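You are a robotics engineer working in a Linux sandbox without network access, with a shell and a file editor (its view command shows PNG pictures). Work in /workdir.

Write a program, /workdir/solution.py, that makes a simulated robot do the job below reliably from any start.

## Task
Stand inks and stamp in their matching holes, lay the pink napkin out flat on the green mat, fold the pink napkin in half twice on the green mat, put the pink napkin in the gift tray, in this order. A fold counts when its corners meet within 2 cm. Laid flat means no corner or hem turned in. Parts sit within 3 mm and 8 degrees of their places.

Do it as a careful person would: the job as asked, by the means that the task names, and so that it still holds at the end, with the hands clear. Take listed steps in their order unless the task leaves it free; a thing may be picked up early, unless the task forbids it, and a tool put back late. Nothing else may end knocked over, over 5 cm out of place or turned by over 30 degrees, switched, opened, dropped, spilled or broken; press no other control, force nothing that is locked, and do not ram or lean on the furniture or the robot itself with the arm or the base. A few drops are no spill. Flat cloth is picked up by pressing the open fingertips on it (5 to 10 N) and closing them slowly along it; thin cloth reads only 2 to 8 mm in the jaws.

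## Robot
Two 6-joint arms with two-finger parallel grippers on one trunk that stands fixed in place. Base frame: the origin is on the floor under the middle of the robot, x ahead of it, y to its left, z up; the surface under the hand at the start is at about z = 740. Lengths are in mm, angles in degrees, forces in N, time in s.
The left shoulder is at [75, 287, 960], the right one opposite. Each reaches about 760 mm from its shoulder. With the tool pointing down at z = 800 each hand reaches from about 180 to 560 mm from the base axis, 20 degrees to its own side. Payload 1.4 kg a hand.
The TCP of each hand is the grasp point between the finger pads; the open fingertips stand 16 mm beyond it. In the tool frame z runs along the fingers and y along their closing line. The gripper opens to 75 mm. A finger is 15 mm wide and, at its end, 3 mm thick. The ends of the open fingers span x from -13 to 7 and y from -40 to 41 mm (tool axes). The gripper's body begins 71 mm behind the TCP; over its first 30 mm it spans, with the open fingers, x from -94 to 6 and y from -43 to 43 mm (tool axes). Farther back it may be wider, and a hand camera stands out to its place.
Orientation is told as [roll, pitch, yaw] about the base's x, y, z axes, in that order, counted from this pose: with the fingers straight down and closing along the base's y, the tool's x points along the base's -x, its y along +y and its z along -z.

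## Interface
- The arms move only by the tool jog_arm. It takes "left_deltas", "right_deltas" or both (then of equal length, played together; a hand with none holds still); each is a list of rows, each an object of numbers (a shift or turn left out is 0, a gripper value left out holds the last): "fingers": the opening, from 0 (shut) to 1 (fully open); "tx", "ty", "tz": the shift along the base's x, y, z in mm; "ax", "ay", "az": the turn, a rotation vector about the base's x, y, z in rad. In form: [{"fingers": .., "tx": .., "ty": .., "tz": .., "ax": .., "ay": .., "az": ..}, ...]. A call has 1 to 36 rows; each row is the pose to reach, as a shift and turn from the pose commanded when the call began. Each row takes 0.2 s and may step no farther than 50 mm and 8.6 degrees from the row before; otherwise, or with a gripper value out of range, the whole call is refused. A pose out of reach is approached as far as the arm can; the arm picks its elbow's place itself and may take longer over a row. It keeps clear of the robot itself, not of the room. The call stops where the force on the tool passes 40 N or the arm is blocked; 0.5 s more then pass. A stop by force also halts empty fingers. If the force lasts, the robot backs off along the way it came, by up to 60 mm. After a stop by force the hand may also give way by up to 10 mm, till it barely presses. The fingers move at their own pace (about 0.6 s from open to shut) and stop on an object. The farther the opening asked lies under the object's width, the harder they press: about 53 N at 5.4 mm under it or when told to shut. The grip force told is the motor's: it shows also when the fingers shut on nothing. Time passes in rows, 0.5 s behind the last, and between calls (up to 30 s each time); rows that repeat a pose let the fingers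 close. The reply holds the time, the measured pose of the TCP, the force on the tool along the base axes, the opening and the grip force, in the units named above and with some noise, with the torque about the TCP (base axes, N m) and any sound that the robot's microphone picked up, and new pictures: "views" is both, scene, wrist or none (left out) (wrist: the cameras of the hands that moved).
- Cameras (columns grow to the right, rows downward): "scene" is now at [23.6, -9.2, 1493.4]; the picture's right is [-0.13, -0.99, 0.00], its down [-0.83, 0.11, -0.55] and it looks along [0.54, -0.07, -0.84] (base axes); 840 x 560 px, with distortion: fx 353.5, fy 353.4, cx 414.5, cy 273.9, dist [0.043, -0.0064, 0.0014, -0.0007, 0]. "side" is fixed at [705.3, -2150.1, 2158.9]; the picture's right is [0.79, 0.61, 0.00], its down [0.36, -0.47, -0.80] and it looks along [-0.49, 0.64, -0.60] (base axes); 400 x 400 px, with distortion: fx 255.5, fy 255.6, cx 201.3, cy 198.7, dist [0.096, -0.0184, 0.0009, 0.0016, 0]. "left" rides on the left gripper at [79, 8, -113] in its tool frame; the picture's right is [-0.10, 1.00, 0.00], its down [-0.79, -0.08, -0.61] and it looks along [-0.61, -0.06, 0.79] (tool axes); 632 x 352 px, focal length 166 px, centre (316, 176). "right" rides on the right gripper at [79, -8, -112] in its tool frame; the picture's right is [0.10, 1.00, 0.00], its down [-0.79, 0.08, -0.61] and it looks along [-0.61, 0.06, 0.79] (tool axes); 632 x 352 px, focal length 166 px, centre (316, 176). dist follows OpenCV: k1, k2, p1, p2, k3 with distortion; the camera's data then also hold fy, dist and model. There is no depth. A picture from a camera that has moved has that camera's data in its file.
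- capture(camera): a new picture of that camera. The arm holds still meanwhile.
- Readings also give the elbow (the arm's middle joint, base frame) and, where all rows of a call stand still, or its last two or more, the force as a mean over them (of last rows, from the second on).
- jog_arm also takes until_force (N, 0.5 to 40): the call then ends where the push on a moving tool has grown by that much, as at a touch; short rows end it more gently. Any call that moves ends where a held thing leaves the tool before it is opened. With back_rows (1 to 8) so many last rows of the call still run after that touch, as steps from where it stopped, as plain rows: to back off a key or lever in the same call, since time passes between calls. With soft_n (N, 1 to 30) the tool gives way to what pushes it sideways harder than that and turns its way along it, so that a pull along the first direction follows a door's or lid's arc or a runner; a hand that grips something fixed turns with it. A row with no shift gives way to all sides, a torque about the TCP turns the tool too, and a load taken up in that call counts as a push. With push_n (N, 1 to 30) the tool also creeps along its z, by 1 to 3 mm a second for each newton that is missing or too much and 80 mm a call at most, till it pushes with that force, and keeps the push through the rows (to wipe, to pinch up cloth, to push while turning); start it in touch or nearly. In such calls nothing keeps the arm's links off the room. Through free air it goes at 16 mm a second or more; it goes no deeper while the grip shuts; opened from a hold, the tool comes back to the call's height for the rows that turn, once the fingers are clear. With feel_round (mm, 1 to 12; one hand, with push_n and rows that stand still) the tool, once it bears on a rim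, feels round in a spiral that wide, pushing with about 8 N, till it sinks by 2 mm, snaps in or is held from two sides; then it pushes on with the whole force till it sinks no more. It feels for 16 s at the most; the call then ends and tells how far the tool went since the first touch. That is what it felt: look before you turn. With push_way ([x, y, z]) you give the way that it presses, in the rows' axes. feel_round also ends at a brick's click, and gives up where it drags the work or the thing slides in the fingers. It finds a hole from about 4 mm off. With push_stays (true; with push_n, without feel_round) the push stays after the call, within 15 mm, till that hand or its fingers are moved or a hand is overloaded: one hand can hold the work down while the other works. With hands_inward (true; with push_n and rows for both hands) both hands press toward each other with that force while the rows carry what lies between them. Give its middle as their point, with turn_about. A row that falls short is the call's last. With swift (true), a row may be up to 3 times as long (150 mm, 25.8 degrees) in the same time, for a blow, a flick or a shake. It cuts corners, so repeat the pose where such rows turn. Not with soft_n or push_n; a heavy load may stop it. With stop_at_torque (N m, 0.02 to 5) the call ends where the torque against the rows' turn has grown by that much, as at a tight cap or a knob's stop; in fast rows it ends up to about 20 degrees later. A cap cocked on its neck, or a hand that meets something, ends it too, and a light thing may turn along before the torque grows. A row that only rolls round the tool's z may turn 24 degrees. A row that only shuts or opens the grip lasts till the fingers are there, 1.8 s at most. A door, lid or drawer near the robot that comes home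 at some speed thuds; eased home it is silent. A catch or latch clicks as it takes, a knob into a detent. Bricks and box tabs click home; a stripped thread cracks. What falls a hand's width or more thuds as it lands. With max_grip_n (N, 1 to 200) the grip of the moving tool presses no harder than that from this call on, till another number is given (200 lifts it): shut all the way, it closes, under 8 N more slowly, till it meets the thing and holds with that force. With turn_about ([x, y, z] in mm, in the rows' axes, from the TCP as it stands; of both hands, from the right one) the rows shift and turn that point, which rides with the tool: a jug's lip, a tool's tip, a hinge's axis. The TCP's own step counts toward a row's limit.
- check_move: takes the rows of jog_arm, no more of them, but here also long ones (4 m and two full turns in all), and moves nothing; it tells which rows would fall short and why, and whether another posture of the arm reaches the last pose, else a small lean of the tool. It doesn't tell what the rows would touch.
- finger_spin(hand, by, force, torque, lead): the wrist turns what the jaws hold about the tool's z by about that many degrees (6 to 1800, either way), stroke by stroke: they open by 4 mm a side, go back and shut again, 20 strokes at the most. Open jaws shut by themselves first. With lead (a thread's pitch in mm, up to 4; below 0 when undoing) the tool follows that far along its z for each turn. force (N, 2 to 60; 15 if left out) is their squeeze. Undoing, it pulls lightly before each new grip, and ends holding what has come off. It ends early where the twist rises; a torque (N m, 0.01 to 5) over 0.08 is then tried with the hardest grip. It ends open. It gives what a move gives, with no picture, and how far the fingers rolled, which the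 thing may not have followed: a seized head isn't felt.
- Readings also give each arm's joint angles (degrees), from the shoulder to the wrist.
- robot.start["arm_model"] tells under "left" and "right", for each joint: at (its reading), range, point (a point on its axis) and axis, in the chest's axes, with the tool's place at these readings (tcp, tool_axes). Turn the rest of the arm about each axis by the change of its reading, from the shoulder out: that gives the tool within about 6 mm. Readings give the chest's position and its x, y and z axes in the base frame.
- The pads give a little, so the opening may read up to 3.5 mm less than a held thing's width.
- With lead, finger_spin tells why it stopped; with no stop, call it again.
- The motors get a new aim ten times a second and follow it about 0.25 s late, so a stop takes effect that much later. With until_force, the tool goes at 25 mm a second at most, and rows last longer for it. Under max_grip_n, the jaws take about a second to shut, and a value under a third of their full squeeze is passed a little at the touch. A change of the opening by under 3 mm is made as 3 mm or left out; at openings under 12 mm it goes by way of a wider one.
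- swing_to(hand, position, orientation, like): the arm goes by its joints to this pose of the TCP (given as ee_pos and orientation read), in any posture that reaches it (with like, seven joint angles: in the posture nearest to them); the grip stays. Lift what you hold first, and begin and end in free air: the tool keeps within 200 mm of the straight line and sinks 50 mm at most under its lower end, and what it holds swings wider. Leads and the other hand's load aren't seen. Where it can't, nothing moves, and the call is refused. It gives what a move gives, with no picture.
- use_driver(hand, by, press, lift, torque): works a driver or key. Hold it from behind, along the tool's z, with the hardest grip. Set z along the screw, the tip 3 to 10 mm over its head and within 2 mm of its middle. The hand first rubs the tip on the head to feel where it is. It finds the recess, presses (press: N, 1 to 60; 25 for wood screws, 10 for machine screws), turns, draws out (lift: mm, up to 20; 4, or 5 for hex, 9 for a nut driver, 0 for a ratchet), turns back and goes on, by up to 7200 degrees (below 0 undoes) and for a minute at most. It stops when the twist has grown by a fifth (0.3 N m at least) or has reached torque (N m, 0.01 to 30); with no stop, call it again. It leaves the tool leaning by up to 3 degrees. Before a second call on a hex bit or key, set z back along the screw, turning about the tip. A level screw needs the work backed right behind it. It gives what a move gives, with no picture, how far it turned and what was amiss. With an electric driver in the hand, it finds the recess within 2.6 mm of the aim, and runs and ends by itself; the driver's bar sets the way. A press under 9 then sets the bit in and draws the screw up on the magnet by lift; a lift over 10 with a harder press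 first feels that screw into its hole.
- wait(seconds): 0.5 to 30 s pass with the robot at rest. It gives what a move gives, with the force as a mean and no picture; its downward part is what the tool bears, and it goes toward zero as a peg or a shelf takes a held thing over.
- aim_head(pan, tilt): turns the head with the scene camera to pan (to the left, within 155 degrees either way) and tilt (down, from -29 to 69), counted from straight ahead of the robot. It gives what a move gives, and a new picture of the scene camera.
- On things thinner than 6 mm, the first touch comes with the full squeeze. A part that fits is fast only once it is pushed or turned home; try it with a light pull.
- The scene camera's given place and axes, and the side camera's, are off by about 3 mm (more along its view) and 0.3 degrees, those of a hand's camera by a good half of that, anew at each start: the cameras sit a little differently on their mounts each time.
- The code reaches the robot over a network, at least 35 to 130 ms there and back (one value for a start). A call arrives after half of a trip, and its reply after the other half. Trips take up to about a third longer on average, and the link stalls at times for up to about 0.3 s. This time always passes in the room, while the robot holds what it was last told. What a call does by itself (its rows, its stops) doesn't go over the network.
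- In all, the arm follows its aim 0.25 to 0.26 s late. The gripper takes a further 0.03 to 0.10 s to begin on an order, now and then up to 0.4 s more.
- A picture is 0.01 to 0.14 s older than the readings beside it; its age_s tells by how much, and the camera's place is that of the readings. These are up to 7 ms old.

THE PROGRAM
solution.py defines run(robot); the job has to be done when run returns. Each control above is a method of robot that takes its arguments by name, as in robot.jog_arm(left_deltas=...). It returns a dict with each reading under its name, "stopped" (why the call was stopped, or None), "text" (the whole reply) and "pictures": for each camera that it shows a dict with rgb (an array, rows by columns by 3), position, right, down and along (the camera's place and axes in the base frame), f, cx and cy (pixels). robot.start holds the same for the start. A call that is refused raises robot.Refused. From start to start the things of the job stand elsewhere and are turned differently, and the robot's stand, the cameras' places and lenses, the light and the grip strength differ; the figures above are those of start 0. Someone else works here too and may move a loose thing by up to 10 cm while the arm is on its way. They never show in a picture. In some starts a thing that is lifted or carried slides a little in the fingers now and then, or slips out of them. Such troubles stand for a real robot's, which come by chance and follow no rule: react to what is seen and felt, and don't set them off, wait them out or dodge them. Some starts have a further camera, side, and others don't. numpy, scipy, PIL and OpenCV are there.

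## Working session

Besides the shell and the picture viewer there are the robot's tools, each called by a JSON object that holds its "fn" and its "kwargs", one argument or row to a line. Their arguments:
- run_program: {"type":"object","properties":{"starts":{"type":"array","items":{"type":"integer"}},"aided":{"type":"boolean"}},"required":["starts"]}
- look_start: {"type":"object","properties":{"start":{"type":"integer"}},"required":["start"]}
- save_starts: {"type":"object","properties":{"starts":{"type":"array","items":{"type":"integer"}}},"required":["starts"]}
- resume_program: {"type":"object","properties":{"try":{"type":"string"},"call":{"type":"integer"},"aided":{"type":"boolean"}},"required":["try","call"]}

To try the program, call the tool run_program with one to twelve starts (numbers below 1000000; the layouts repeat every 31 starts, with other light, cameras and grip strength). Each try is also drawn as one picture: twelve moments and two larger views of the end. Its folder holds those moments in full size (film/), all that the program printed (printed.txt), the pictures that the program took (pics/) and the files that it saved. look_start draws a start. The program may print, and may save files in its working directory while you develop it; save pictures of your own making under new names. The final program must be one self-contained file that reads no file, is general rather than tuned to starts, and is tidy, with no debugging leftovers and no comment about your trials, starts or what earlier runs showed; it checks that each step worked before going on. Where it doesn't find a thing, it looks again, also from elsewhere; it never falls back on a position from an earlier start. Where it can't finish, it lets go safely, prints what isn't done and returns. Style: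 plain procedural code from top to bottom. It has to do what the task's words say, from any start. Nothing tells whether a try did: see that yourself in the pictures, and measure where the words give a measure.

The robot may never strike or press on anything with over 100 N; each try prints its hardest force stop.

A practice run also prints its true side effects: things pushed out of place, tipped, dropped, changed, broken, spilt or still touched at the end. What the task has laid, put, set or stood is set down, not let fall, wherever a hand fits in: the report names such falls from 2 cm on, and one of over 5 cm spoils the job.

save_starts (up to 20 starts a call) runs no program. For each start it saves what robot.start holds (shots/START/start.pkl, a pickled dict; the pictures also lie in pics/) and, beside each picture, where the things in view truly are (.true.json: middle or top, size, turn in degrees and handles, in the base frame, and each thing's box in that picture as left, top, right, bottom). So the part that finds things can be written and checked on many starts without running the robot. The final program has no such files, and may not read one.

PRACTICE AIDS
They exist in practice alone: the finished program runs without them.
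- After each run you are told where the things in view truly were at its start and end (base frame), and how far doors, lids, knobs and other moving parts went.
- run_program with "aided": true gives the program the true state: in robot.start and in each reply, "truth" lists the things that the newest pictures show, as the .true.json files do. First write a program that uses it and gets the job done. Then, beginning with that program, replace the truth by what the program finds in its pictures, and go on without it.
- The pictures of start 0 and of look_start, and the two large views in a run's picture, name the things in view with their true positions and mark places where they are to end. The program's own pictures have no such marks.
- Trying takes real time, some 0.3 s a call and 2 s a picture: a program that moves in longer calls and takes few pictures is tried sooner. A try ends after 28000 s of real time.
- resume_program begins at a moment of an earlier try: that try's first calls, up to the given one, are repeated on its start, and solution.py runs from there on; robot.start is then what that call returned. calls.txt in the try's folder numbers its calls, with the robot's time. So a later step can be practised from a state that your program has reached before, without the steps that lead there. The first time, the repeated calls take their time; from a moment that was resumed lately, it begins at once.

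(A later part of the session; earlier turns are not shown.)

{"fn": "run_program", "kwargs": {
  "starts": [93,94,96,98,99,100,103,106,108,109,110,111],
  "aided": true
}}

```text
start 93: the program ran to its end; ended at 1334 s after 704 calls; force stops 0; side effects: kit napkin is still touched; picture: runs/096_start93/film.png
truly, at the start (base frame, mm): gift tray middle [485.0, 254.0, 754.0], turned 125.0 degrees; blue ink bottle middle [426.0, -380.0, 769.0], turned -170.0 degrees; red ink bottle middle [383.0, -316.0, 769.0], turned 7.0 degrees; yellow ink bottle middle [519.0, -343.0, 769.0], turned 130.0 degrees; green ink bottle middle [367.0, -524.0, 769.0], turned 126.0 degrees; snowflake stamp middle [317.0, -191.0, 767.0], turned -138.0 degrees; pink napkin middle [664.0, -273.0, 758.0], its own corners [[612.0, -191.0, 744.0], [620.0, -289.0, 741.0], [736.0, -416.0, 741.0], [676.0, -217.0, 756.0]], 24% lying open; green mat top [525.0, -50.0, 742.0], turned -90.0 degrees; gift tray top [459.0, 236.0, 745.0], turned 125.0 degrees; green album page middle [446.0, -565.0, 755.0], turned -87.0 degrees; white album page middle [446.0, -703.0, 755.0], turned -89.0 degrees; purple album page middle [532.0, -565.0, 755.0], turned -88.0 degrees; ribbed drying rest middle [535.0, -565.0, 746.0], turned -90.0 degrees; album front cover middle [536.0, -703.0, 756.0], turned -92.0 degrees; ribbed drying rest middle [535.0, -703.0, 746.0], turned -90.0 degrees
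truly, at the end (base frame, mm): gift tray middle [471.0, 324.0, 753.0], turned 110.0 degrees; blue ink bottle middle [599.0, 285.0, 773.0], turned -89.0 degrees; red ink bottle middle [585.0, 322.0, 773.0], turned 40.0 degrees; yellow ink bottle middle [572.0, 358.0, 773.0], turned 158.0 degrees; green ink bottle middle [558.0, 395.0, 773.0], turned -172.0 degrees; snowflake stamp middle [544.0, 434.0, 771.0], turned -113.0 degrees; pink napkin middle [458.0, -26.0, 963.0], its own corners [[384.0, 85.0, 810.0], [474.0, 66.0, 1060.0], [500.0, -110.0, 1096.0], [500.0, -75.0, 872.0]], 18% lying open; green mat top [525.0, -50.0, 742.0], turned -90.0 degrees; gift tray top [442.0, 313.0, 744.0], turned 110.0 degrees
^^^^^^^^^^^^^^^
  File "solution.py", line 2352, in call
    if time.time() - DEV['T0'] > DEV.get('limit', 3300): DEV['limit'] = 1e9; raise TimeoutError('dev limit')
                                                                             ^^^^^^^^^^^^^^^^^^^^^^^^^^^^^^^
TimeoutError: dev limit

start 94: the program ran to its end; ended at 1260 s after 703 calls; force stops 0; side effects: none; picture: runs/096_start94/film.png
truly, at the start (base frame, mm): gift tray middle [519.0, 330.0, 754.0], turned -34.0 degrees; blue ink bottle middle [284.0, -362.0, 769.0], turned 91.0 degrees; red ink bottle middle [367.0, -340.0, 769.0], turned -122.0 degrees; yellow ink bottle middle [296.0, -278.0, 769.0], turned 63.0 degrees; green ink bottle middle [357.0, -425.0, 769.0], turned 3.0 degrees; snowflake stamp middle [275.0, -224.0, 767.0], turned -166.0 degrees; pink napkin middle [514.0, -218.0, 758.0], its own corners [[489.0, -134.0, 744.0], [484.0, -225.0, 741.0], [539.0, -379.0, 741.0], [571.0, -147.0, 743.0]], 28% lying open; green mat top [425.0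, 0.0, 742.0], turned -90.0 degrees; gift tray top [537.0, 356.0, 745.0], turned -34.0 degrees; green album page middle [346.0, -515.0, 755.0], turned -87.0 degrees; purple album page middle [432.0, -515.0, 755.0], turned -88.0 degrees; ribbed drying rest middle [435.0, -515.0, 746.0], turned -90.0 degrees; red album page middle [518.0, -515.0, 755.0], turned -91.0 degrees
truly, at the end (base frame, mm): gift tray middle [509.0, 335.0, 754.0], turned -32.0 degrees; blue ink bottle middle [385.0, 289.0, 774.0], turned 177.0 degrees; red ink bottle middle [418.0, 268.0, 775.0], turned -48.0 degrees; yellow ink bottle middle [451.0, 247.0, 775.0], turned 130.0 degrees; green ink bottle middle [485.0, 226.0, 775.0], turned 95.0 degrees; snowflake stamp middle [519.0, 204.0, 773.0], turned -97.0 degrees; pink napkin middle [541.0, 348.0, 748.0], its own corners [[523.0, 454.0, 746.0], [530.0, 452.0, 748.0], [534.0, 448.0, 753.0], [520.0, 452.0, 756.0]], 26% lying open; green mat top [425.0, 0.0, 742.0], turned -90.0 degrees; gift tray top [525.0, 361.0, 745.0], turned -32.0 degrees; green album page middle [346.0, -515.0, 755.0], turned -87.0 degrees; purple album page middle [432.0, -515.0, 755.0], turned -88.0 degrees; ribbed drying rest middle [435.0, -515.0, 746.0], turned -90.0 degrees
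0 8.581039428710938
[703 1258s r1867] home open 0.26 top 766.0 [[523, 454, 746], [530, 452, 748], [534, 448, 753], [520, 452, 756]] 
[703 1258s r1867] JUDGE home [ 7 14  7 10 14 12] rect [164 168] area 159 sides [162 158 160 160] [[-197, -194, -189, -196], [225, 232, 235, 222]] [ 4  6 11 14]
Done.

start 96: the program ran to its end; ended at 1347 s after 752 calls; force stops 0; side effects: none; picture: runs/096_start96/film.png
truly, at the start (base frame, mm): gift tray middle [474.0, 189.0, 755.0], turned -77.0 degrees; blue ink bottle middle [432.0, -309.0, 769.0], turned -1.0 degrees; red ink bottle middle [343.0, -348.0, 769.0], turned -65.0 degrees; yellow ink bottle middle [521.0, -435.0, 769.0], turned 25.0 degrees; green ink bottle middle [272.0, -208.0, 769.0], turned -44.0 degrees; snowflake stamp middle [342.0, -461.0, 767.0], turned -3.0 degrees; pink napkin middle [615.0, -313.0, 757.0], its own corners [[602.0, -212.0, 744.0], [616.0, -328.0, 746.0], [668.0, -441.0, 741.0], [701.0, -274.0, 741.0]], 25% lying open; green mat top [475.0, -50.0, 742.0], turned -90.0 degrees; gift tray top [504.0, 196.0, 746.0], turned -77.0 degrees; green album page middle [396.0, -565.0, 755.0], turned -87.0 degrees; purple album page middle [482.0, -565.0, 755.0], turned -88.0 degrees; ribbed drying rest middle [485.0, -565.0, 746.0], turned -90.0 degrees
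truly, at the end (base frame, mm): gift tray middle [459.0, 337.0, 753.0], turned -90.0 degrees; blue ink bottle middle [352.0, 417.0, 773.0], turned 154.0 degrees; red ink bottle middle [353.0, 377.0, 773.0], turned -36.0 degrees; yellow ink bottle middle [353.0, 338.0, 773.0], turned 62.0 degrees; green ink bottle middle [353.0, 299.0, 773.0], turned -44.0 degrees; snowflake stamp middle [353.0, 258.0, 771.0], turned 80.0 degrees; pink napkin middle [483.0, -17.0, 743.0], its own corners [[633.0, -177.0, 744.0], [327.0, -167.0, 755.0], [332.0, 135.0, 743.0], [604.0, 100.0, 743.0]], 96% lying open; green mat top [475.0, -50.0, 742.0], turned -90.0 degrees; gift tray top [489.0, 337.0, 744.0], turned -90.0 degrees; red album page middle [568.0, -565.0, 755.0], turned -91.0 degrees; purple album page middle [482.0, -565.0, 755.0], turned -88.0 degrees; ribbed drying rest middle [485.0, -565.0, 746.0], turned -90.0 degrees
^^^^^^^^^^^^^^^
  File "solution.py", line 2352, in call
    if time.time() - DEV['T0'] > DEV.get('limit', 3300): DEV['limit'] = 1e9; raise TimeoutError('dev limit')
                                                                             ^^^^^^^^^^^^^^^^^^^^^^^^^^^^^^^
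TimeoutError: dev limit

start 98: the program ran to its end; ended at 1313 s after 691 calls; force stops 0; side effects: none; picture: runs/096_start98/film.png
truly, at the start (base frame, mm): gift tray middle [440.0, 441.0, 754.0], turned -171.0 degrees; blue ink bottle middle [275.0, -201.0, 769.0], turned -77.0 degrees; red ink bottle middle [406.0, -221.0, 769.0], turned -121.0 degrees; yellow ink bottle middle [370.0, -312.0, 769.0], turned 100.0 degrees; green ink bottle middle [299.0, -318.0, 769.0], turned 144.0 degrees; snowflake stamp middle [328.0, -230.0, 767.0], turned -169.0 degrees; pink napkin middle [574.0, -107.0, 759.0], its own corners [[539.0, -14.0, 743.0], [517.0, -111.0, 741.0], [622.0, -247.0, 741.0], [688.0, -46.0, 741.0]], 35% lying open; green mat top [425.0, 100.0, 742.0], turned -90.0 degrees; gift tray top [445.0, 410.0, 745.0], turned -171.0 degrees; green album page middle [346.0, -415.0, 755.0], turned -87.0 degrees; purple album page middle [432.0, -415.0, 755.0], turned -88.0 degrees; ribbed drying rest middle [435.0, -415.0, 746.0], turned -90.0 degrees; red album page middle [518.0, -415.0, 755.0], turned -91.0 degrees
truly, at the end (base frame, mm): gift tray middle [438.0, 435.0, 754.0], turned -170.0 degrees; blue ink bottle middle [498.0, 553.0, 773.0], turned 55.0 degrees; red ink bottle middle [460.0, 547.0, 773.0], turned -16.0 degrees; yellow ink bottle middle [422.0, 540.0, 773.0], turned -137.0 degrees; green ink bottle middle [383.0, 534.0, 773.0], turned -91.0 degrees; snowflake stamp middle [344.0, 527.0, 771.0], turned -69.0 degrees; pink napkin middle [437.0, 407.0, 748.0], its own corners [[527.0, 353.0, 756.0], [523.0, 348.0, 757.0], [524.0, 339.0, 749.0], [510.0, 343.0, 750.0]], 26% lying open; green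 mat top [425.0, 100.0, 742.0], turned -90.0 degrees; gift tray top [443.0, 404.0, 745.0], turned -170.0 degrees; green album page middle [346.0, -415.0, 755.0], turned -87.0 degrees; purple album page middle [432.0, -415.0, 755.0], turned -88.0 degrees; white album page middle [346.0, -553.0, 755.0], turned -89.0 degrees; ribbed drying rest middle [435.0, -415.0, 746.0], turned -90.0 degrees; album front cover middle [436.0, -553.0, 756.0], turned -92.0 degrees
ay 12.0 8.7994384765625
[691 1311s r1612] home open 0.26 top 760.0 [[527, 353, 756], [523, 348, 757], [524, 339, 749], [510, 343, 750]] 
[691 1311s r1612] JUDGE home [ 6 14 12 20 15 15] rect [164 165] area 160 sides [161 164 157 163] [[-73, -68, -59, -65], [188, 184, 184, 171]] [14 15  7  8]
Done.

start 99: the program ran to its end; ended at 1199 s after 630 calls; force stops 0; side effects: none; picture: runs/096_start99/film.png
truly, at the start (base frame, mm): gift tray middle [400.0, 293.0, 754.0], turned -19.0 degrees; blue ink bottle middle [427.0, -416.0, 769.0], turned -157.0 degrees; red ink bottle middle [366.0, -354.0, 769.0], turned -132.0 degrees; yellow ink bottle middle [293.0, -333.0, 769.0], turned -176.0 degrees; green ink bottle middle [431.0, -324.0, 769.0], turned -6.0 degrees; snowflake stamp middle [370.0, -416.0, 767.0], turned 3.0 degrees; pink napkin middle [510.0, -298.0, 756.0], its own corners [[497.0, -195.0, 743.0], [468.0, -276.0, 741.0], [535.0, -436.0, 741.0], [623.0, -248.0, 743.0]], 33% lying open; green mat top [475.0, -50.0, 742.0], turned -90.0 degrees; gift tray top [410.0, 322.0, 745.0], turned -19.0 degrees; green album page middle [396.0, -565.0, 755.0], turned -87.0 degrees; purple album page middle [482.0, -565.0, 755.0], turned -88.0 degrees; ribbed drying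 rest middle [485.0, -565.0, 746.0], turned -90.0 degrees
truly, at the end (base frame, mm): gift tray middle [394.0, 287.0, 754.0], turned -19.0 degrees; blue ink bottle middle [284.0, 212.0, 775.0], turned -55.0 degrees; red ink bottle middle [321.0, 200.0, 775.0], turned -36.0 degrees; yellow ink bottle middle [358.0, 188.0, 775.0], turned -87.0 degrees; green ink bottle middle [395.0, 175.0, 775.0], turned 67.0 degrees; snowflake stamp middle [435.0, 162.0, 773.0], turned 103.0 degrees; pink napkin middle [407.0, 312.0, 748.0], its own corners [[347.0, 404.0, 748.0], [347.0, 400.0, 749.0], [364.0, 406.0, 755.0], [362.0, 411.0, 745.0]], 27% lying open; green mat top [475.0, -50.0, 742.0], turned -90.0 degrees; gift tray top [404.0, 317.0, 745.0], turned -19.0 degrees; green album page middle [396.0, -565.0, 755.0], turned -87.0 degrees
14.0 10.198471069335938
[630 1198s r1532] home open 0.27 top 771.0 [[347, 404, 748], [347, 400, 749], [364, 406, 755], [362, 411, 745]] 
[630 1198s r1532] JUDGE home [ 4 11 19 16 18 19] rect [161 169] area 160 sides [158 159 169 158] [[-161, -157, -158, -164], [78, 77, 95, 94]] [ 6  7 13  3]
Done.

start 100: the program ran to its end; ended at 1415 s after 796 calls; force stops 0; side effects: none; picture: runs/096_start100/film.png
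truly, at the start (base frame, mm): gift tray middle [400.0, 173.0, 755.0], turned -148.0 degrees; blue ink bottle middle [247.0, -486.0, 769.0], turned 172.0 degrees; red ink bottle middle [430.0, -325.0, 769.0], turned -28.0 degrees; yellow ink bottle middle [239.0, -354.0, 769.0], turned -112.0 degrees; green ink bottle middle [340.0, -326.0, 769.0], turned -33.0 degrees; snowflake stamp middle [443.0, -449.0, 767.0], turned -119.0 degrees; pink napkin middle [564.0, -265.0, 757.0], its own corners [[543.0, -188.0, 743.0], [534.0, -283.0, 741.0], [627.0, -395.0, 741.0], [656.0, -207.0, 742.0]], 28% lying open; green mat top [425.0, -50.0, 742.0], turned -90.0 degrees; gift tray top [417.0, 147.0, 746.0], turned -148.0 degrees; green album page middle [346.0, -565.0, 755.0], turned -87.0 degrees; purple album page middle [432.0, -565.0, 755.0], turned -88.0 degrees; ribbed drying rest middle [435.0, -565.0, 746.0], turned -90.0 degrees
truly, at the end (base frame, mm): gift tray middle [398.0, 171.0, 755.0], turned -148.0 degrees; blue ink bottle middle [410.0, 303.0, 773.0], turned -43.0 degrees; red ink bottle middle [377.0, 283.0, 774.0], turned 100.0 degrees; yellow ink bottle middle [343.0, 262.0, 774.0], turned 83.0 degrees; green ink bottle middle [310.0, 241.0, 774.0], turned 101.0 degrees; snowflake stamp middle [276.0, 220.0, 772.0], turned 31.0 degrees; pink napkin middle [421.0, 151.0, 749.0], its own corners [[405.0, 53.0, 750.0], [434.0, 43.0, 749.0], [399.0, 44.0, 750.0], [396.0, 44.0, 748.0]], 27% lying open; green mat top [425.0, -50.0, 742.0], turned -90.0 degrees; gift tray top [414.0, 145.0, 746.0], turned -148.0 degrees; green album page middle [346.0, -565.0, 755.0], turned -87.0 degrees; purple album page middle [432.0, -565.0, 755.0], turned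 -88.0 degrees
92] in tray -4.0 19.760894775390625
[796 1414s r1893] home open 0.27 top 761.0 [[405, 53, 750], [434, 43, 749], [399, 44, 750], [396, 44, 748]] 
[796 1414s r1893] JUDGE home [30  3 35 12 10 38] rect [176 176] area 165 sides [178 152 163 179] [[191, 200, 200, 200], [27, 56, 21, 18]] [8 7 8 6]
Done.

start 103: the program ran to its end; ended at 963 s after 573 calls; force stops 0; side effects: none; picture: runs/096_start103/film.png
truly, at the start (base frame, mm): gift tray middle [503.0, 238.0, 754.0], turned 70.0 degrees; blue ink bottle middle [419.0, -313.0, 769.0], turned -172.0 degrees; red ink bottle middle [466.0, -386.0, 769.0], turned -72.0 degrees; yellow ink bottle middle [271.0, -216.0, 769.0], turned -107.0 degrees; green ink bottle middle [337.0, -344.0, 769.0], turned -88.0 degrees; snowflake stamp middle [257.0, -357.0, 767.0], turned -125.0 degrees; pink napkin middle [623.0, -256.0, 760.0], its own corners [[582.0, -176.0, 743.0], [571.0, -261.0, 741.0], [676.0, -394.0, 741.0], [639.0, -193.0, 749.0]], 28% lying open; green mat top [475.0, -50.0, 742.0], turned -90.0 degrees; gift tray top [474.0, 248.0, 745.0], turned 70.0 degrees; green album page middle [396.0, -565.0, 755.0], turned -87.0 degrees
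truly, at the end (base frame, mm): gift tray middle [504.0, 236.0, 754.0], turned 71.0 degrees; blue ink bottle middle [578.0, 124.0, 775.0], turned -31.0 degrees; red ink bottle middle [591.0, 161.0, 775.0], turned 74.0 degrees; yellow ink bottle middle [604.0, 198.0, 775.0], turned 8.0 degrees; green ink bottle middle [617.0, 235.0, 774.0], turned 52.0 degrees; snowflake stamp middle [631.0, 274.0, 772.0], turned -14.0 degrees; pink napkin middle [484.0, 265.0, 748.0], its own corners [[385.0, 219.0, 753.0], [386.0, 220.0, 752.0], [384.0, 229.0, 748.0], [390.0, 228.0, 755.0]], 25% lying open; green mat top [475.0, -50.0, 742.0], turned -90.0 degrees; gift tray top [475.0, 246.0, 745.0], turned 71.0 degrees; green album page middle [396.0, -565.0, 755.0], turned -87.0 degrees
173] in tray 2.0 7.08892822265625
[573 961s r1174] home open 0.25 top 766.0 [[385, 219, 753], [386, 220, 752], [384, 229, 748], [390, 228, 755]] 
[573 961s r1174] JUDGE home [ 1  9 10 10 11  9] rect [162 164] area 159 sides [157 162 162 158] [[24, 23, 14, 16], [60, 61, 60, 66]] [11 10  6 13]
Done.

start 106: the program ran to its end; ended at 1431 s after 817 calls; force stops 1, the hardest at 40 N; side effects: kit napkin is still touched; picture: runs/096_start106/film.png
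truly, at the start (base frame, mm): gift tray middle [424.0, 329.0, 754.0], turned -2.0 degrees; blue ink bottle middle [321.0, -279.0, 769.0], turned -85.0 degrees; red ink bottle middle [342.0, -345.0, 769.0], turned 163.0 degrees; yellow ink bottle middle [306.0, -449.0, 769.0], turned 153.0 degrees; green ink bottle middle [467.0, -261.0, 769.0], turned 113.0 degrees; snowflake stamp middle [414.0, -290.0, 767.0], turned -121.0 degrees; pink napkin middle [604.0, -270.0, 754.0], its own corners [[577.0, -184.0, 744.0], [597.0, -289.0, 741.0], [681.0, -388.0, 741.0], [679.0, -206.0, 741.0]], 28% lying open; green mat top [475.0, 0.0, 742.0], turned -90.0 degrees; gift tray top [425.0, 360.0, 745.0], turned -2.0 degrees; green album page middle [396.0, -515.0, 755.0], turned -87.0 degrees; white album page middle [396.0, -653.0, 755.0], turned -89.0 degrees; purple album page middle [482.0, -515.0, 755.0], turned -88.0 degrees; ribbed drying rest middle [485.0, -515.0, 746.0], turned -90.0 degrees; album front cover middle [486.0, -653.0, 756.0], turned -92.0 degrees; ribbed drying rest middle [485.0, -653.0, 746.0], turned -90.0 degrees; red album page middle [568.0, -515.0, 755.0], turned -91.0 degrees
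truly, at the end (base frame, mm): gift tray middle [404.0, 372.0, 753.0], turned -5.0 degrees; blue ink bottle middle [316.0, 272.0, 773.0], turned -7.0 degrees; red ink bottle middle [355.0, 269.0, 773.0], turned -104.0 degrees; yellow ink bottle middle [394.0, 266.0, 773.0], turned -90.0 degrees; green ink bottle middle [433.0, 263.0, 773.0], turned -169.0 degrees; snowflake stamp middle [474.0, 260.0, 771.0], turned -36.0 degrees; pink napkin middle [567.0, -4.0, 746.0], its own corners [[420.0, -110.0, 753.0], [619.0, -158.0, 745.0], [592.0, 121.0, 748.0], [455.0, 139.0, 746.0]], 68% lying open; green mat top [475.0, 0.0, 742.0], turned -90.0 degrees; gift tray top [406.0, 402.0, 744.0], turned -5.0 degrees; green album page middle [396.0, -515.0, 755.0], turned -87.0 degrees; ribbed drying rest middle [485.0, -515.0, 746.0], turned -90.0 degrees; purple album page middle [482.0, -515.0, 755.0], turned -88.0 degrees; red album page middle [568.0, -515.0, 755.0], turned -91.0 degrees
^^^^^^^^^^^^^^^
  File "solution.py", line 2352, in call
    if time.time() - DEV['T0'] > DEV.get('limit', 3300): DEV['limit'] = 1e9; raise TimeoutError('dev limit')
                                                                             ^^^^^^^^^^^^^^^^^^^^^^^^^^^^^^^
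TimeoutError: dev limit

start 108: the program ran to its end; ended at 1423 s after 816 calls; force stops 0; side effects: none; picture: runs/096_start108/film.png
truly, at the start (base frame, mm): gift tray middle [503.0, 356.0, 754.0], turned -156.0 degrees; blue ink bottle middle [354.0, -217.0, 769.0], turned -145.0 degrees; red ink bottle middle [301.0, -292.0, 769.0], turned -146.0 degrees; yellow ink bottle middle [459.0, -272.0, 769.0], turned -28.0 degrees; green ink bottle middle [435.0, -340.0, 769.0], turned -134.0 degrees; snowflake stamp middle [279.0, -210.0, 767.0], turned 145.0 degrees; pink napkin middle [578.0, -177.0, 756.0], its own corners [[554.0, -90.0, 743.0], [575.0, -196.0, 741.0], [626.0, -320.0, 741.0], [656.0, -111.0, 743.0]], 27% lying open; green mat top [475.0, 50.0, 742.0], turned -90.0 degrees; gift tray top [516.0, 328.0, 745.0], turned -156.0 degrees; green album page middle [396.0, -465.0, 755.0], turned -87.0 degrees; purple album page middle [482.0, -465.0, 755.0], turned -88.0 degrees; ribbed drying rest middle [485.0, -465.0, 746.0], turned -90.0 degrees; red album page middle [568.0, -465.0, 755.0], turned -91.0 degrees
truly, at the end (base frame, mm): gift tray middle [489.0, 414.0, 753.0], turned -103.0 degrees; blue ink bottle middle [404.0, 516.0, 773.0], turned 11.0 degrees; red ink bottle middle [395.0, 478.0, 773.0], turned 21.0 degrees; yellow ink bottle middle [386.0, 440.0, 773.0], turned 138.0 degrees; green ink bottle middle [377.0, 402.0, 773.0], turned 41.0 degrees; snowflake stamp middle [368.0, 362.0, 771.0], turned -70.0 degrees; pink napkin middle [438.0, 33.0, 744.0], its own corners [[276.0, -119.0, 743.0], [299.0, 194.0, 744.0], [562.0, 107.0, 743.0], [580.0, -112.0, 751.0]], 90% lying open; green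 mat top [475.0, 50.0, 742.0], turned -90.0 degrees; gift tray top [519.0, 407.0, 744.0], turned -103.0 degrees; green album page middle [396.0, -465.0, 755.0], turned -87.0 degrees; purple album page middle [482.0, -465.0, 755.0], turned -88.0 degrees; white album page middle [396.0, -603.0, 755.0], turned -89.0 degrees; ribbed drying rest middle [485.0, -465.0, 746.0], turned -90.0 degrees
^^^^^^^^^^^^^^^
  File "solution.py", line 2352, in call
    if time.time() - DEV['T0'] > DEV.get('limit', 3300): DEV['limit'] = 1e9; raise TimeoutError('dev limit')
                                                                             ^^^^^^^^^^^^^^^^^^^^^^^^^^^^^^^
TimeoutError: dev limit

start 109: the program ran to its end; ended at 1519 s after 855 calls; force stops 1, the hardest at 40 N; side effects: none; picture: runs/096_start109/film.png
truly, at the start (base frame, mm): gift tray middle [562.0, 263.0, 755.0], turned -112.0 degrees; blue ink bottle middle [468.0, -217.0, 769.0], turned -6.0 degrees; red ink bottle middle [319.0, -198.0, 769.0], turned 97.0 degrees; yellow ink bottle middle [367.0, -384.0, 769.0], turned 146.0 degrees; green ink bottle middle [473.0, -301.0, 769.0], turned 11.0 degrees; snowflake stamp middle [387.0, -248.0, 767.0], turned 132.0 degrees; pink napkin middle [651.0, -212.0, 758.0], its own corners [[600.0, -136.0, 744.0], [611.0, -222.0, 741.0], [736.0, -324.0, 741.0], [669.0, -125.0, 743.0]], 28% lying open; green mat top [525.0, 50.0, 742.0], turned -90.0 degrees; gift tray top [590.0, 251.0, 746.0], turned -112.0 degrees; green album page middle [446.0, -465.0, 755.0], turned -87.0 degrees; white album page middle [446.0, -603.0, 755.0], turned -89.0 degrees; purple album page middle [532.0, -465.0, 755.0], turned -88.0 degrees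; ribbed drying rest middle [535.0, -465.0, 746.0], turned -90.0 degrees; album front cover middle [536.0, -603.0, 756.0], turned -92.0 degrees; ribbed drying rest middle [535.0, -603.0, 746.0], turned -90.0 degrees; red album page middle [618.0, -465.0, 755.0], turned -91.0 degrees
truly, at the end (base frame, mm): gift tray middle [546.0, 384.0, 753.0], turned -92.0 degrees; blue ink bottle middle [443.0, 469.0, 773.0], turned 98.0 degrees; red ink bottle middle [442.0, 430.0, 773.0], turned -115.0 degrees; yellow ink bottle middle [441.0, 390.0, 773.0], turned -174.0 degrees; green ink bottle middle [439.0, 351.0, 773.0], turned 43.0 degrees; snowflake stamp middle [438.0, 310.0, 771.0], turned -140.0 degrees; pink napkin middle [542.0, 24.0, 744.0], its own corners [[365.0, -101.0, 744.0], [424.0, 203.0, 743.0], [643.0, 159.0, 744.0], [626.0, -129.0, 745.0]], 85% lying open; green mat top [525.0, 50.0, 742.0], turned -90.0 degrees; gift tray top [577.0, 383.0, 744.0], turned -92.0 degrees; green album page middle [446.0, -465.0, 755.0], turned -87.0 degrees; purple album page middle [532.0, -465.0, 755.0], turned -88.0 degrees; ribbed drying rest middle [535.0, -465.0, 746.0], turned -90.0 degrees
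^^^^^^^^^^^^^^^
  File "solution.py", line 2352, in call
    if time.time() - DEV['T0'] > DEV.get('limit', 3300): DEV['limit'] = 1e9; raise TimeoutError('dev limit')
                                                                             ^^^^^^^^^^^^^^^^^^^^^^^^^^^^^^^
TimeoutError: dev limit

start 110: the program ran to its end; ended at 1454 s after 818 calls; force stops 0; side effects: kit napkin is still touched; picture: runs/096_start110/film.png
truly, at the start (base frame, mm): gift tray middle [360.0, 354.0, 754.0], turned 74.0 degrees; blue ink bottle middle [416.0, -317.0, 769.0], turned 24.0 degrees; red ink bottle middle [287.0, -275.0, 769.0], turned -175.0 degrees; yellow ink bottle middle [198.0, -262.0, 769.0], turned -62.0 degrees; green ink bottle middle [308.0, -216.0, 769.0], turned -18.0 degrees; snowflake stamp middle [274.0, -349.0, 767.0], turned -69.0 degrees; pink napkin middle [477.0, -186.0, 760.0], its own corners [[443.0, -105.0, 743.0], [466.0, -221.0, 741.0], [538.0, -314.0, 741.0], [525.0, -116.0, 759.0]], 21% lying open; green mat top [375.0, 50.0, 742.0], turned -90.0 degrees; gift tray top [330.0, 362.0, 745.0], turned 74.0 degrees; green album page middle [296.0, -465.0, 755.0], turned -87.0 degrees; purple album page middle [382.0, -465.0, 755.0], turned -88.0 degrees; ribbed drying rest middle [385.0, -465.0, 746.0], turned -90.0 degrees; red album page middle [468.0, -465.0, 755.0], turned -91.0 degrees
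truly, at the end (base frame, mm): gift tray middle [345.0, 397.0, 753.0], turned 84.0 degrees; blue ink bottle middle [444.0, 306.0, 773.0], turned 58.0 degrees; red ink bottle middle [448.0, 345.0, 773.0], turned -144.0 degrees; yellow ink bottle middle [452.0, 384.0, 773.0], turned 42.0 degrees; green ink bottle middle [456.0, 423.0, 773.0], turned 139.0 degrees; pink napkin middle [445.0, 80.0, 748.0], its own corners [[550.0, -76.0, 749.0], [307.0, 70.0, 771.0], [550.0, 244.0, 743.0], [325.0, 72.0, 743.0]], 43% lying open; green mat top [375.0, 50.0, 742.0], turned -90.0 degrees; gift tray top [315.0, 400.0, 744.0], turned 84.0 degrees; red album page middle [468.0, -465.0, 755.0], turned -91.0 degrees; ribbed drying rest middle [385.0, -465.0, 746.0], turned -90.0 degrees; purple album page middle [382.0, -465.0, 755.0], turned -88.0 degrees; green album page middle [296.0, -465.0, 755.0], turned -87.0 degrees
^^^^^^^^^^^^^^^
  File "solution.py", line 2352, in call
    if time.time() - DEV['T0'] > DEV.get('limit', 3300): DEV['limit'] = 1e9; raise TimeoutError('dev limit')
                                                                             ^^^^^^^^^^^^^^^^^^^^^^^^^^^^^^^
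TimeoutError: dev limit

start 111: the program ran to its end; ended at 1446 s after 833 calls; force stops 0; side effects: kit napkin is still touched; picture: runs/096_start111/film.png
truly, at the start (base frame, mm): gift tray middle [414.0, 238.0, 753.0], turned -85.0 degrees; blue ink bottle middle [351.0, -394.0, 769.0], turned 84.0 degrees; red ink bottle middle [294.0, -500.0, 769.0], turned -126.0 degrees; yellow ink bottle middle [293.0, -363.0, 769.0], turned -129.0 degrees; green ink bottle middle [440.0, -512.0, 769.0], turned 107.0 degrees; snowflake stamp middle [221.0, -223.0, 767.0], turned -135.0 degrees; pink napkin middle [551.0, -295.0, 757.0], its own corners [[529.0, -204.0, 743.0], [494.0, -288.0, 743.0], [553.0, -453.0, 741.0], [651.0, -251.0, 741.0]], 29% lying open; green mat top [425.0, -100.0, 742.0], turned -90.0 degrees; gift tray top [445.0, 241.0, 744.0], turned -85.0 degrees; green album page middle [347.0, -615.0, 755.0], turned -87.0 degrees; purple album page middle [433.0, -615.0, 755.0], turned -88.0 degrees; ribbed drying rest middle [435.0, -615.0, 746.0], turned -90.0 degrees
truly, at the end (base frame, mm): gift tray middle [358.0, 245.0, 754.0], turned -138.0 degrees; blue ink bottle middle [348.0, 376.0, 773.0], turned -153.0 degrees; red ink bottle middle [318.0, 352.0, 773.0], turned 22.0 degrees; yellow ink bottle middle [289.0, 325.0, 773.0], turned -2.0 degrees; green ink bottle middle [260.0, 299.0, 773.0], turned 112.0 degrees; snowflake stamp middle [229.0, 272.0, 771.0], turned 134.0 degrees; pink napkin middle [361.0, 236.0, 748.0], its own corners [[329.0, 134.0, 755.0], [343.0, 132.0, 748.0], [350.0, 132.0, 756.0], [330.0, 134.0, 747.0]], 26% lying open; green mat top [425.0, -100.0, 742.0], turned -90.0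 degrees; gift tray top [379.0, 221.0, 745.0], turned -138.0 degrees; green album page middle [347.0, -615.0, 755.0], turned -87.0 degrees
^^^^^^^^^^^^^^^
  File "solution.py", line 2352, in call
    if time.time() - DEV['T0'] > DEV.get('limit', 3300): DEV['limit'] = 1e9; raise TimeoutError('dev limit')
                                                                             ^^^^^^^^^^^^^^^^^^^^^^^^^^^^^^^
TimeoutError: dev limit
```

```bash
cd /workdir/runs; grep -hE "EAR|PACKET" 096_start*/printed.txt | sed 's/np.int64//g; s/array//g' | cut -d']' -f2- | sort | cut -c1-120; for d in 096_start*; do echo "== $d"; grep -E "JUDGE" $d/printed.txt | sed 's/area.*sides \[[^]]*\]//' | cut -c1-150; done
```

```text
 EAR (0, 18) c 0 d -1 z 6 pressed ((0), ([14., -5.])) after 6
 EAR (0, 18) c 1 d -2 z 10 pressed ((1), ([ 10., -14.])) after 10
 EAR (0, 18) c 1 d -3 z 16 pressed ((8), ([20.,  6.])) after 16
 EAR (0, 18) c 1 d -3 z 20 pressed ((2), ([15.,  8.])) after 15
 EAR (0, 18) c 1 d -4 z 7 pressed ((1), ([-12.,   5.])) after 4
 EAR (0, 18) c 3 d -3 z 9 pressed ((0), ([ 5., 10.])) after 9
 EAR (0, 18) c 3 d -3 z 9 pressed ((0), ([ 8., 11.])) after 9
 EAR (0, 18) c 3 d 16 z 22 pressed ((25), ([-10.,  15.])) after 21
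 EAR (0, 18) c 3 d 17 z 20 pressed ((22), ([-8., 11.])) after 21
 EAR (20, 18) c 1 d -2 z 10 pressed ((0), ([ 6., -7.])) after 10
 EAR (20, 18) c 1 d -2 z 16 pressed ((0), ([18., -7.])) after 13
 EAR (20, 18) c 2 d -1 z 6 pressed ((4), ([-15.,  -5.])) after 6
 EAR (20, 18) c 2 d -1 z 6 pressed ((5), ([-16.,  -8.])) after 6
 EAR (20, 18) c 3 d 3 z 23 pressed ((22), ([-10.,  24.])) after 23
 EAR (20, 6) c 0 d -1 z 6 pressed ((0), ([22., -2.])) after 5
 EAR (20, 6) c 0 d -2 z 11 pressed ((0), ([13., -4.])) after 6
 EAR (20, 6) c 0 d -2 z 6 pressed ((0), ([12., -7.])) after 6
 EAR (20, 6) c 0 d -2 z 7 pressed ((0), ([17., -4.])) after 6
 EAR (20, 6) c 1 d -2 z 10 pressed ((0), ([  8., -11.])) after 10
 EAR (20, 6) c 1 d -2 z 10 pressed ((0), ([ 10., -14.])) after 10
 EAR (20, 6) c 1 d -2 z 10 pressed ((0), ([ 4., -7.])) after 10
 EAR (20, 6) c 1 d -2 z 13 pressed ((4), ([ 23., -11.])) after 13
 EAR (20, 6) c 1 d -2 z 16 pressed ((1), ([10.,  7.])) after 15
 EAR (20, 6) c 1 d -3 z 13 pressed ((0), ([-1.,  5.])) after 13
 EAR (20, 6) c 1 d -3 z 13 pressed ((0), ([4., 7.])) after 13
 EAR (20, 6) c 1 d -3 z 15 pressed ((2), ([14.,  7.])) after 16
 EAR (20, 6) c 1 d -4 z 13 pressed ((0), ([4., 6.])) after 13
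 EAR (20, 6) c 1 d -4 z 13 pressed ((0), ([5., 7.])) after 13
 EAR (20, 6) c 1 d -4 z 15 pressed ((0), ([5., 7.])) after 13
 EAR (20, 6) c 2 d -1 z 6 pressed ((4), ([-10.,  -6.])) after 6
 EAR (20, 6) c 2 d -1 z 6 pressed ((4), ([-11.,  -9.])) after 6
 EAR (20, 6) c 2 d -1 z 6 pressed ((4), ([-13.,  -7.])) after 6
 EAR (20, 6) c 2 d 0 z 10 pressed ((4), ([-10.,   4.])) after 9
 EAR (20, 6) c 2 d 0 z 10 pressed ((4), ([-9.,  5.])) after 10
 EAR (20, 6) c 3 d -2 z 10 pressed ((0), ([ 5., 11.])) after 9
 EAR wipe c 1 d -2 z 13 pressed None after 12
 EAR wipe c 1 d -2 z 15 pressed None after 16
 EAR wipe c 1 d -2 z 16 pressed None after 15
 EAR wipe c 3 d 17 z 20 pressed None after 6
 PACKET PRESS (([ 1,  5,  8, 11]), (16)) [1 0 1 4] [ 1  5  6 10] 18
 PACKET PRESS (([ 3, 10,  3,  1]), (24)) [0 8 1 0] [3 9 1 1] 29
 PACKET PRESS (([ 4,  5, 13,  1]), (19)) [2 3 1 0] [ 3  3 12  1] 21
 PACKET PRESS (([ 7,  1, 15,  1]), (27)) [2 0 5 0] [4 1 9 1] 28
 PACKET PRESS (([12,  9,  2,  1]), (18)) [6 6 0 1] [8 7 2 2] 21
 PACKET PRESS (([4, 7, 1, 7]), (40)) [ 7  1  0 10] [ 5  4  1 11] 42
 PACKET PRESS (([5, 3, 3, 6]), (13)) [2 1 0 1] [5 3 3 6] 13
== 096_start100
[687 1232s r1571] JUDGE fold1 [  9   3 317 310 308 319] rect [159 319]  [[133, 134, 144, 142], [149, 158, -159, -161]] [3 1 1 3]
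[716 1290s r1693] JUDGE fold2 [38  3 39  8  9 41] rect [168 176]  [[126, 155, 132, 129], [-66, -41, -73, -74]] [4 1 2 1]
[730 1314s r1728] JUDGE nudged38>27 [22  2 22  6  4 25] rect [159 166]  [[123, 142, 126, 124], [-73, -61, -76, -79]] [2 1 1 1]
[741 1333s r1757] JUDGE nudged27>25 [23  3 21  3  3 25] rect [159 166]  [[114, 134, 116, 113], [-85, -74, -86, -88]] [3 1 2 1]
[775 1387s r1861] JUDGE tray [30  3 35 13 11 38] rect [177 177]  [[92, 96, 102, 103], [12, 43, 8, 5]] [7 6 7 5]
[796 1414s r1893] JUDGE home [30  3 35 12 10 38] rect [176 176]  [[191, 200, 200, 200], [27, 56, 21, 18]] [8 7 8 6]
== 096_start103
[474 758s r805] JUDGE fold1 [317 313   4   7 321 310] rect [160 322]  [[138, 142, 144, 138], [156, -161, -165, 149]] [3 1 1 4]
[501 825s r953] JUDGE fold2 [ 3  7 11 12 13 10] rect [159 165]  [[139, 136, 128, 127], [-72, -71, -79, -73]] [7 4 3 7]
[512 843s r973] JUDGE nudged13>7 [ 3  4 11 13 12 11] rect [159 166]  [[139, 136, 127, 126], [-73, -71, -78, -75]] [5 3 3 6]
[553 933s r1135] JUDGE tray [ 1  9  9 10 11  9] rect [158 164]  [[91, 91, 89, 83], [-16, -17, -25, -22]] [12 11  7 14]
[573 961s r1174] JUDGE home [ 1  9 10 10 11  9] rect [162 164]  [[24, 23, 14, 16], [60, 61, 60, 66]] [11 10  6 13]
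== 096_start106
[475 755s r859] JUDGE fold1 [315 312   3   1 313 315] rect [159 318]  [[142, 134, 136, 141], [-160, 155, 153, -160]] [1 8 8 2]
[508 819s r976] JUDGE fold2 [34  8 34  2  6 35] rect [164 180]  [[124, 151, 128, 123], [-76, -55, -80, -75]] [ 3 10  6  1]
[522 844s r1009] JUDGE nudged35>24 [22 12 26  1 11 23] rect [166 172]  [[125, 145, 127, 125], [-75, -67, -86, -74]] [ 2 10  5  1]
[533 863s r1031] JUDGE nudged24>22 [20 15 24  3 13 20] rect [168 172]  [[120, 139, 122, 121], [-79, -76, -92, -77]] [ 3 10  3  1]
== 096_start108
== 096_start109
== 096_start110
[531 899s r1175] JUDGE fold1 [ 16   2 316 312 310 318] rect [157 321]  [[134, 118, 135, 136], [-167, -172, 144, 146]] [4 7 2 1]
[553 953s r1264] JUDGE fold2 [ 11   4 283 285 289 279] rect [161 294]  [[-73, -75, 134, 130], [-116, -105, 87, 85]] [4 8 1 1]
[794 1409s r1818] JUDGE fold1 [ 34  11 314 314 302 325] rect [172 326]  [[158, 125, 138, 137], [-152, -164, 150, 162]] [5 7 1 1]
== 096_start111
[738 1257s r1577] JUDGE fold1 [313 315   4   6 317 311] rect [158 319]  [[136, 150, 149, 137], [159, -154, -158, 157]] [7 4 2 1]
[772 1327s r1719] JUDGE fold2 [16 22 14  8 26  9] rect [167 167]  [[117, 123, 136, 119], [-90, -79, -73, -87]] [11  1  4  3]
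[783 1345s r1740] JUDGE nudged28>23 [15 22 13  5 24 11] rect [162 167]  [[111, 119, 126, 113], [-99, -86, -81, -96]] [ 5  1 12  1]
[794 1363s r1760] JUDGE nudged23>22 [17 25 16  7 25 12] rect [160 168]  [[102, 112, 116, 104], [-109, -96, -89, -106]] [ 8  1 15  1]
== 096_start93
[591 1084s r1403] JUDGE fold1 [ 17  16 311 315 323 303] rect [162 324]  [[120, 133, 149, 148], [167, 155, -155, -147]] [ 3  1 15  1]
[627 1156s r1564] JUDGE fold2 [35  5 27 53 57 23] rect [181 182]  [[149, 123, 124, 125], [-31, -55, -82, -78]] [12  7  1  4]
[639 1179s r1596] JUDGE nudged40>39 [25 10 26 38 40 21] rect [172 172]  [[146, 124, 128, 126], [-43, -55, -79, -76]] [ 6 11  1 11]
[650 1199s r1624] JUDGE nudged39>34 [23  6 22 30 28 20] rect [165 167]  [[145, 126, 134, 132], [-49, -59, -75, -77]] [ 5 14  1  7]
== 096_start94
[595 1023s r1424] JUDGE fold1 [  8   4 311 312 308 315] rect [159 320]  [[144, 139, 138, 136], [-161, -163, 148, 152]] [ 1  6 12 13]
[624 1088s r1587] JUDGE fold2 [16 16  4 15 15 20] rect [159 171]  [[137, 122, 124, 137], [-84, -88, -86, -76]] [ 2  7 11 15]
[635 1110s r1616] JUDGE nudged19>13 [12 16  3 10 15 15] rect [160 170]  [[135, 123, 121, 136], [-87, -89, -89, -83]] [ 1  5  8 11]
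[681 1216s r1792] JUDGE tray [ 8 15  6 10 14 12] rect [162 162]  [[95, 90, 87, 93], [-21, -27, -30, -17]] [ 7  9 13 17]
[703 1258s r1867] JUDGE home [ 7 14  7 10 14 12] rect [164 168]  [[-197, -194, -189, -196], [225, 232, 235, 222]] [ 4  6 11 14]
== 096_start96
[594 1037s r1340] JUDGE fold1 [  1   4 315 312 315 312] rect [160 320]  [[140, 138, 147, 145], [154, 154, -162, -159]] [1 2 1 1]
[624 1106s r1504] JUDGE fold2 [21  3 12 19 20 15] rect [169 174]  [[152, 134, 132, 134], [-74, -86, -74, -71]] [1 1 1 2]
[641 1134s r1549] JUDGE nudged24>24 [22  1 22 15 16 21] rect [174 176]  [[147, 129, 132, 133], [-82, -96, -74, -75]] [1 1 1 2]
[656 1160s r1587] JUDGE nudged24>24 [21  2 20 16 18 20] rect [174 176]  [[144, 125, 128, 130], [-87, -99, -78, -79]] [1 1 1 1]
== 096_start98
[577 1089s r1242] JUDGE fold1 [306 309  14  16 319 295] rect [159 325]  [[120, 139, 140, 133], [166, -140, -154, 155]] [ 2 -2  2  2]
[601 1143s r1357] JUDGE fold2 [ 4  7 10 21 15 16] rect [163 169]  [[136, 132, 124, 119], [-69, -71, -76, -81]] [10  9  4  6]
[612 1163s r1387] JUDGE nudged25>15 [ 4  8 12 18 12 18] rect [163 163]  [[131, 131, 127, 119], [-75, -72, -80, -83]] [13 10  2  1]
[654 1251s r1513] JUDGE tray [ 3 13  9 19  8 21] rect [162 163]  [[351, 348, 355, 359], [127, 129, 123, 111]] [9 8 3 2]
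[672 1283s r1579] JUDGE tray [ 6 14 12 21 15 16] rect [163 166]  [[99, 98, 104, 90], [2, -4, -10, -16]] [16 17  8 10]
[691 1311s r1612] JUDGE home [ 6 14 12 20 15 15] rect [164 165]  [[-73, -68, -59, -65], [188, 184, 184, 171]] [14 15  7  8]
== 096_start99
[528 984s r1145] JUDGE fold1 [316 316   6   3 314 318] rect [158 321]  [[145, 135, 136, 144], [-163, 153, 152, -165]] [1 1 7 3]
[553 1038s r1266] JUDGE fold2 [ 5 14 19 19 16 23] rect [158 169]  [[145, 145, 132, 130], [-67, -62, -74, -79]] [ 6  6 14  1]
[561 1054s r1292] JUDGE nudged17>15 [ 3 12 19 17 19 18] rect [159 168]  [[144, 142, 129, 130], [-70, -67, -79, -80]] [ 4  5 13  1]
[608 1157s r1477] JUDGE tray [ 3 11 18 17 18 19] rect [169 170]  [[105, 102, 101, 106], [12, 14, -5, -5]] [ 9 10 15  5]
[630 1198s r1532] JUDGE home [ 4 11 19 16 18 19] rect [161 169]  [[-161, -157, -158, -164], [78, 77, 95, 94]] [ 6  7 13  3]
```

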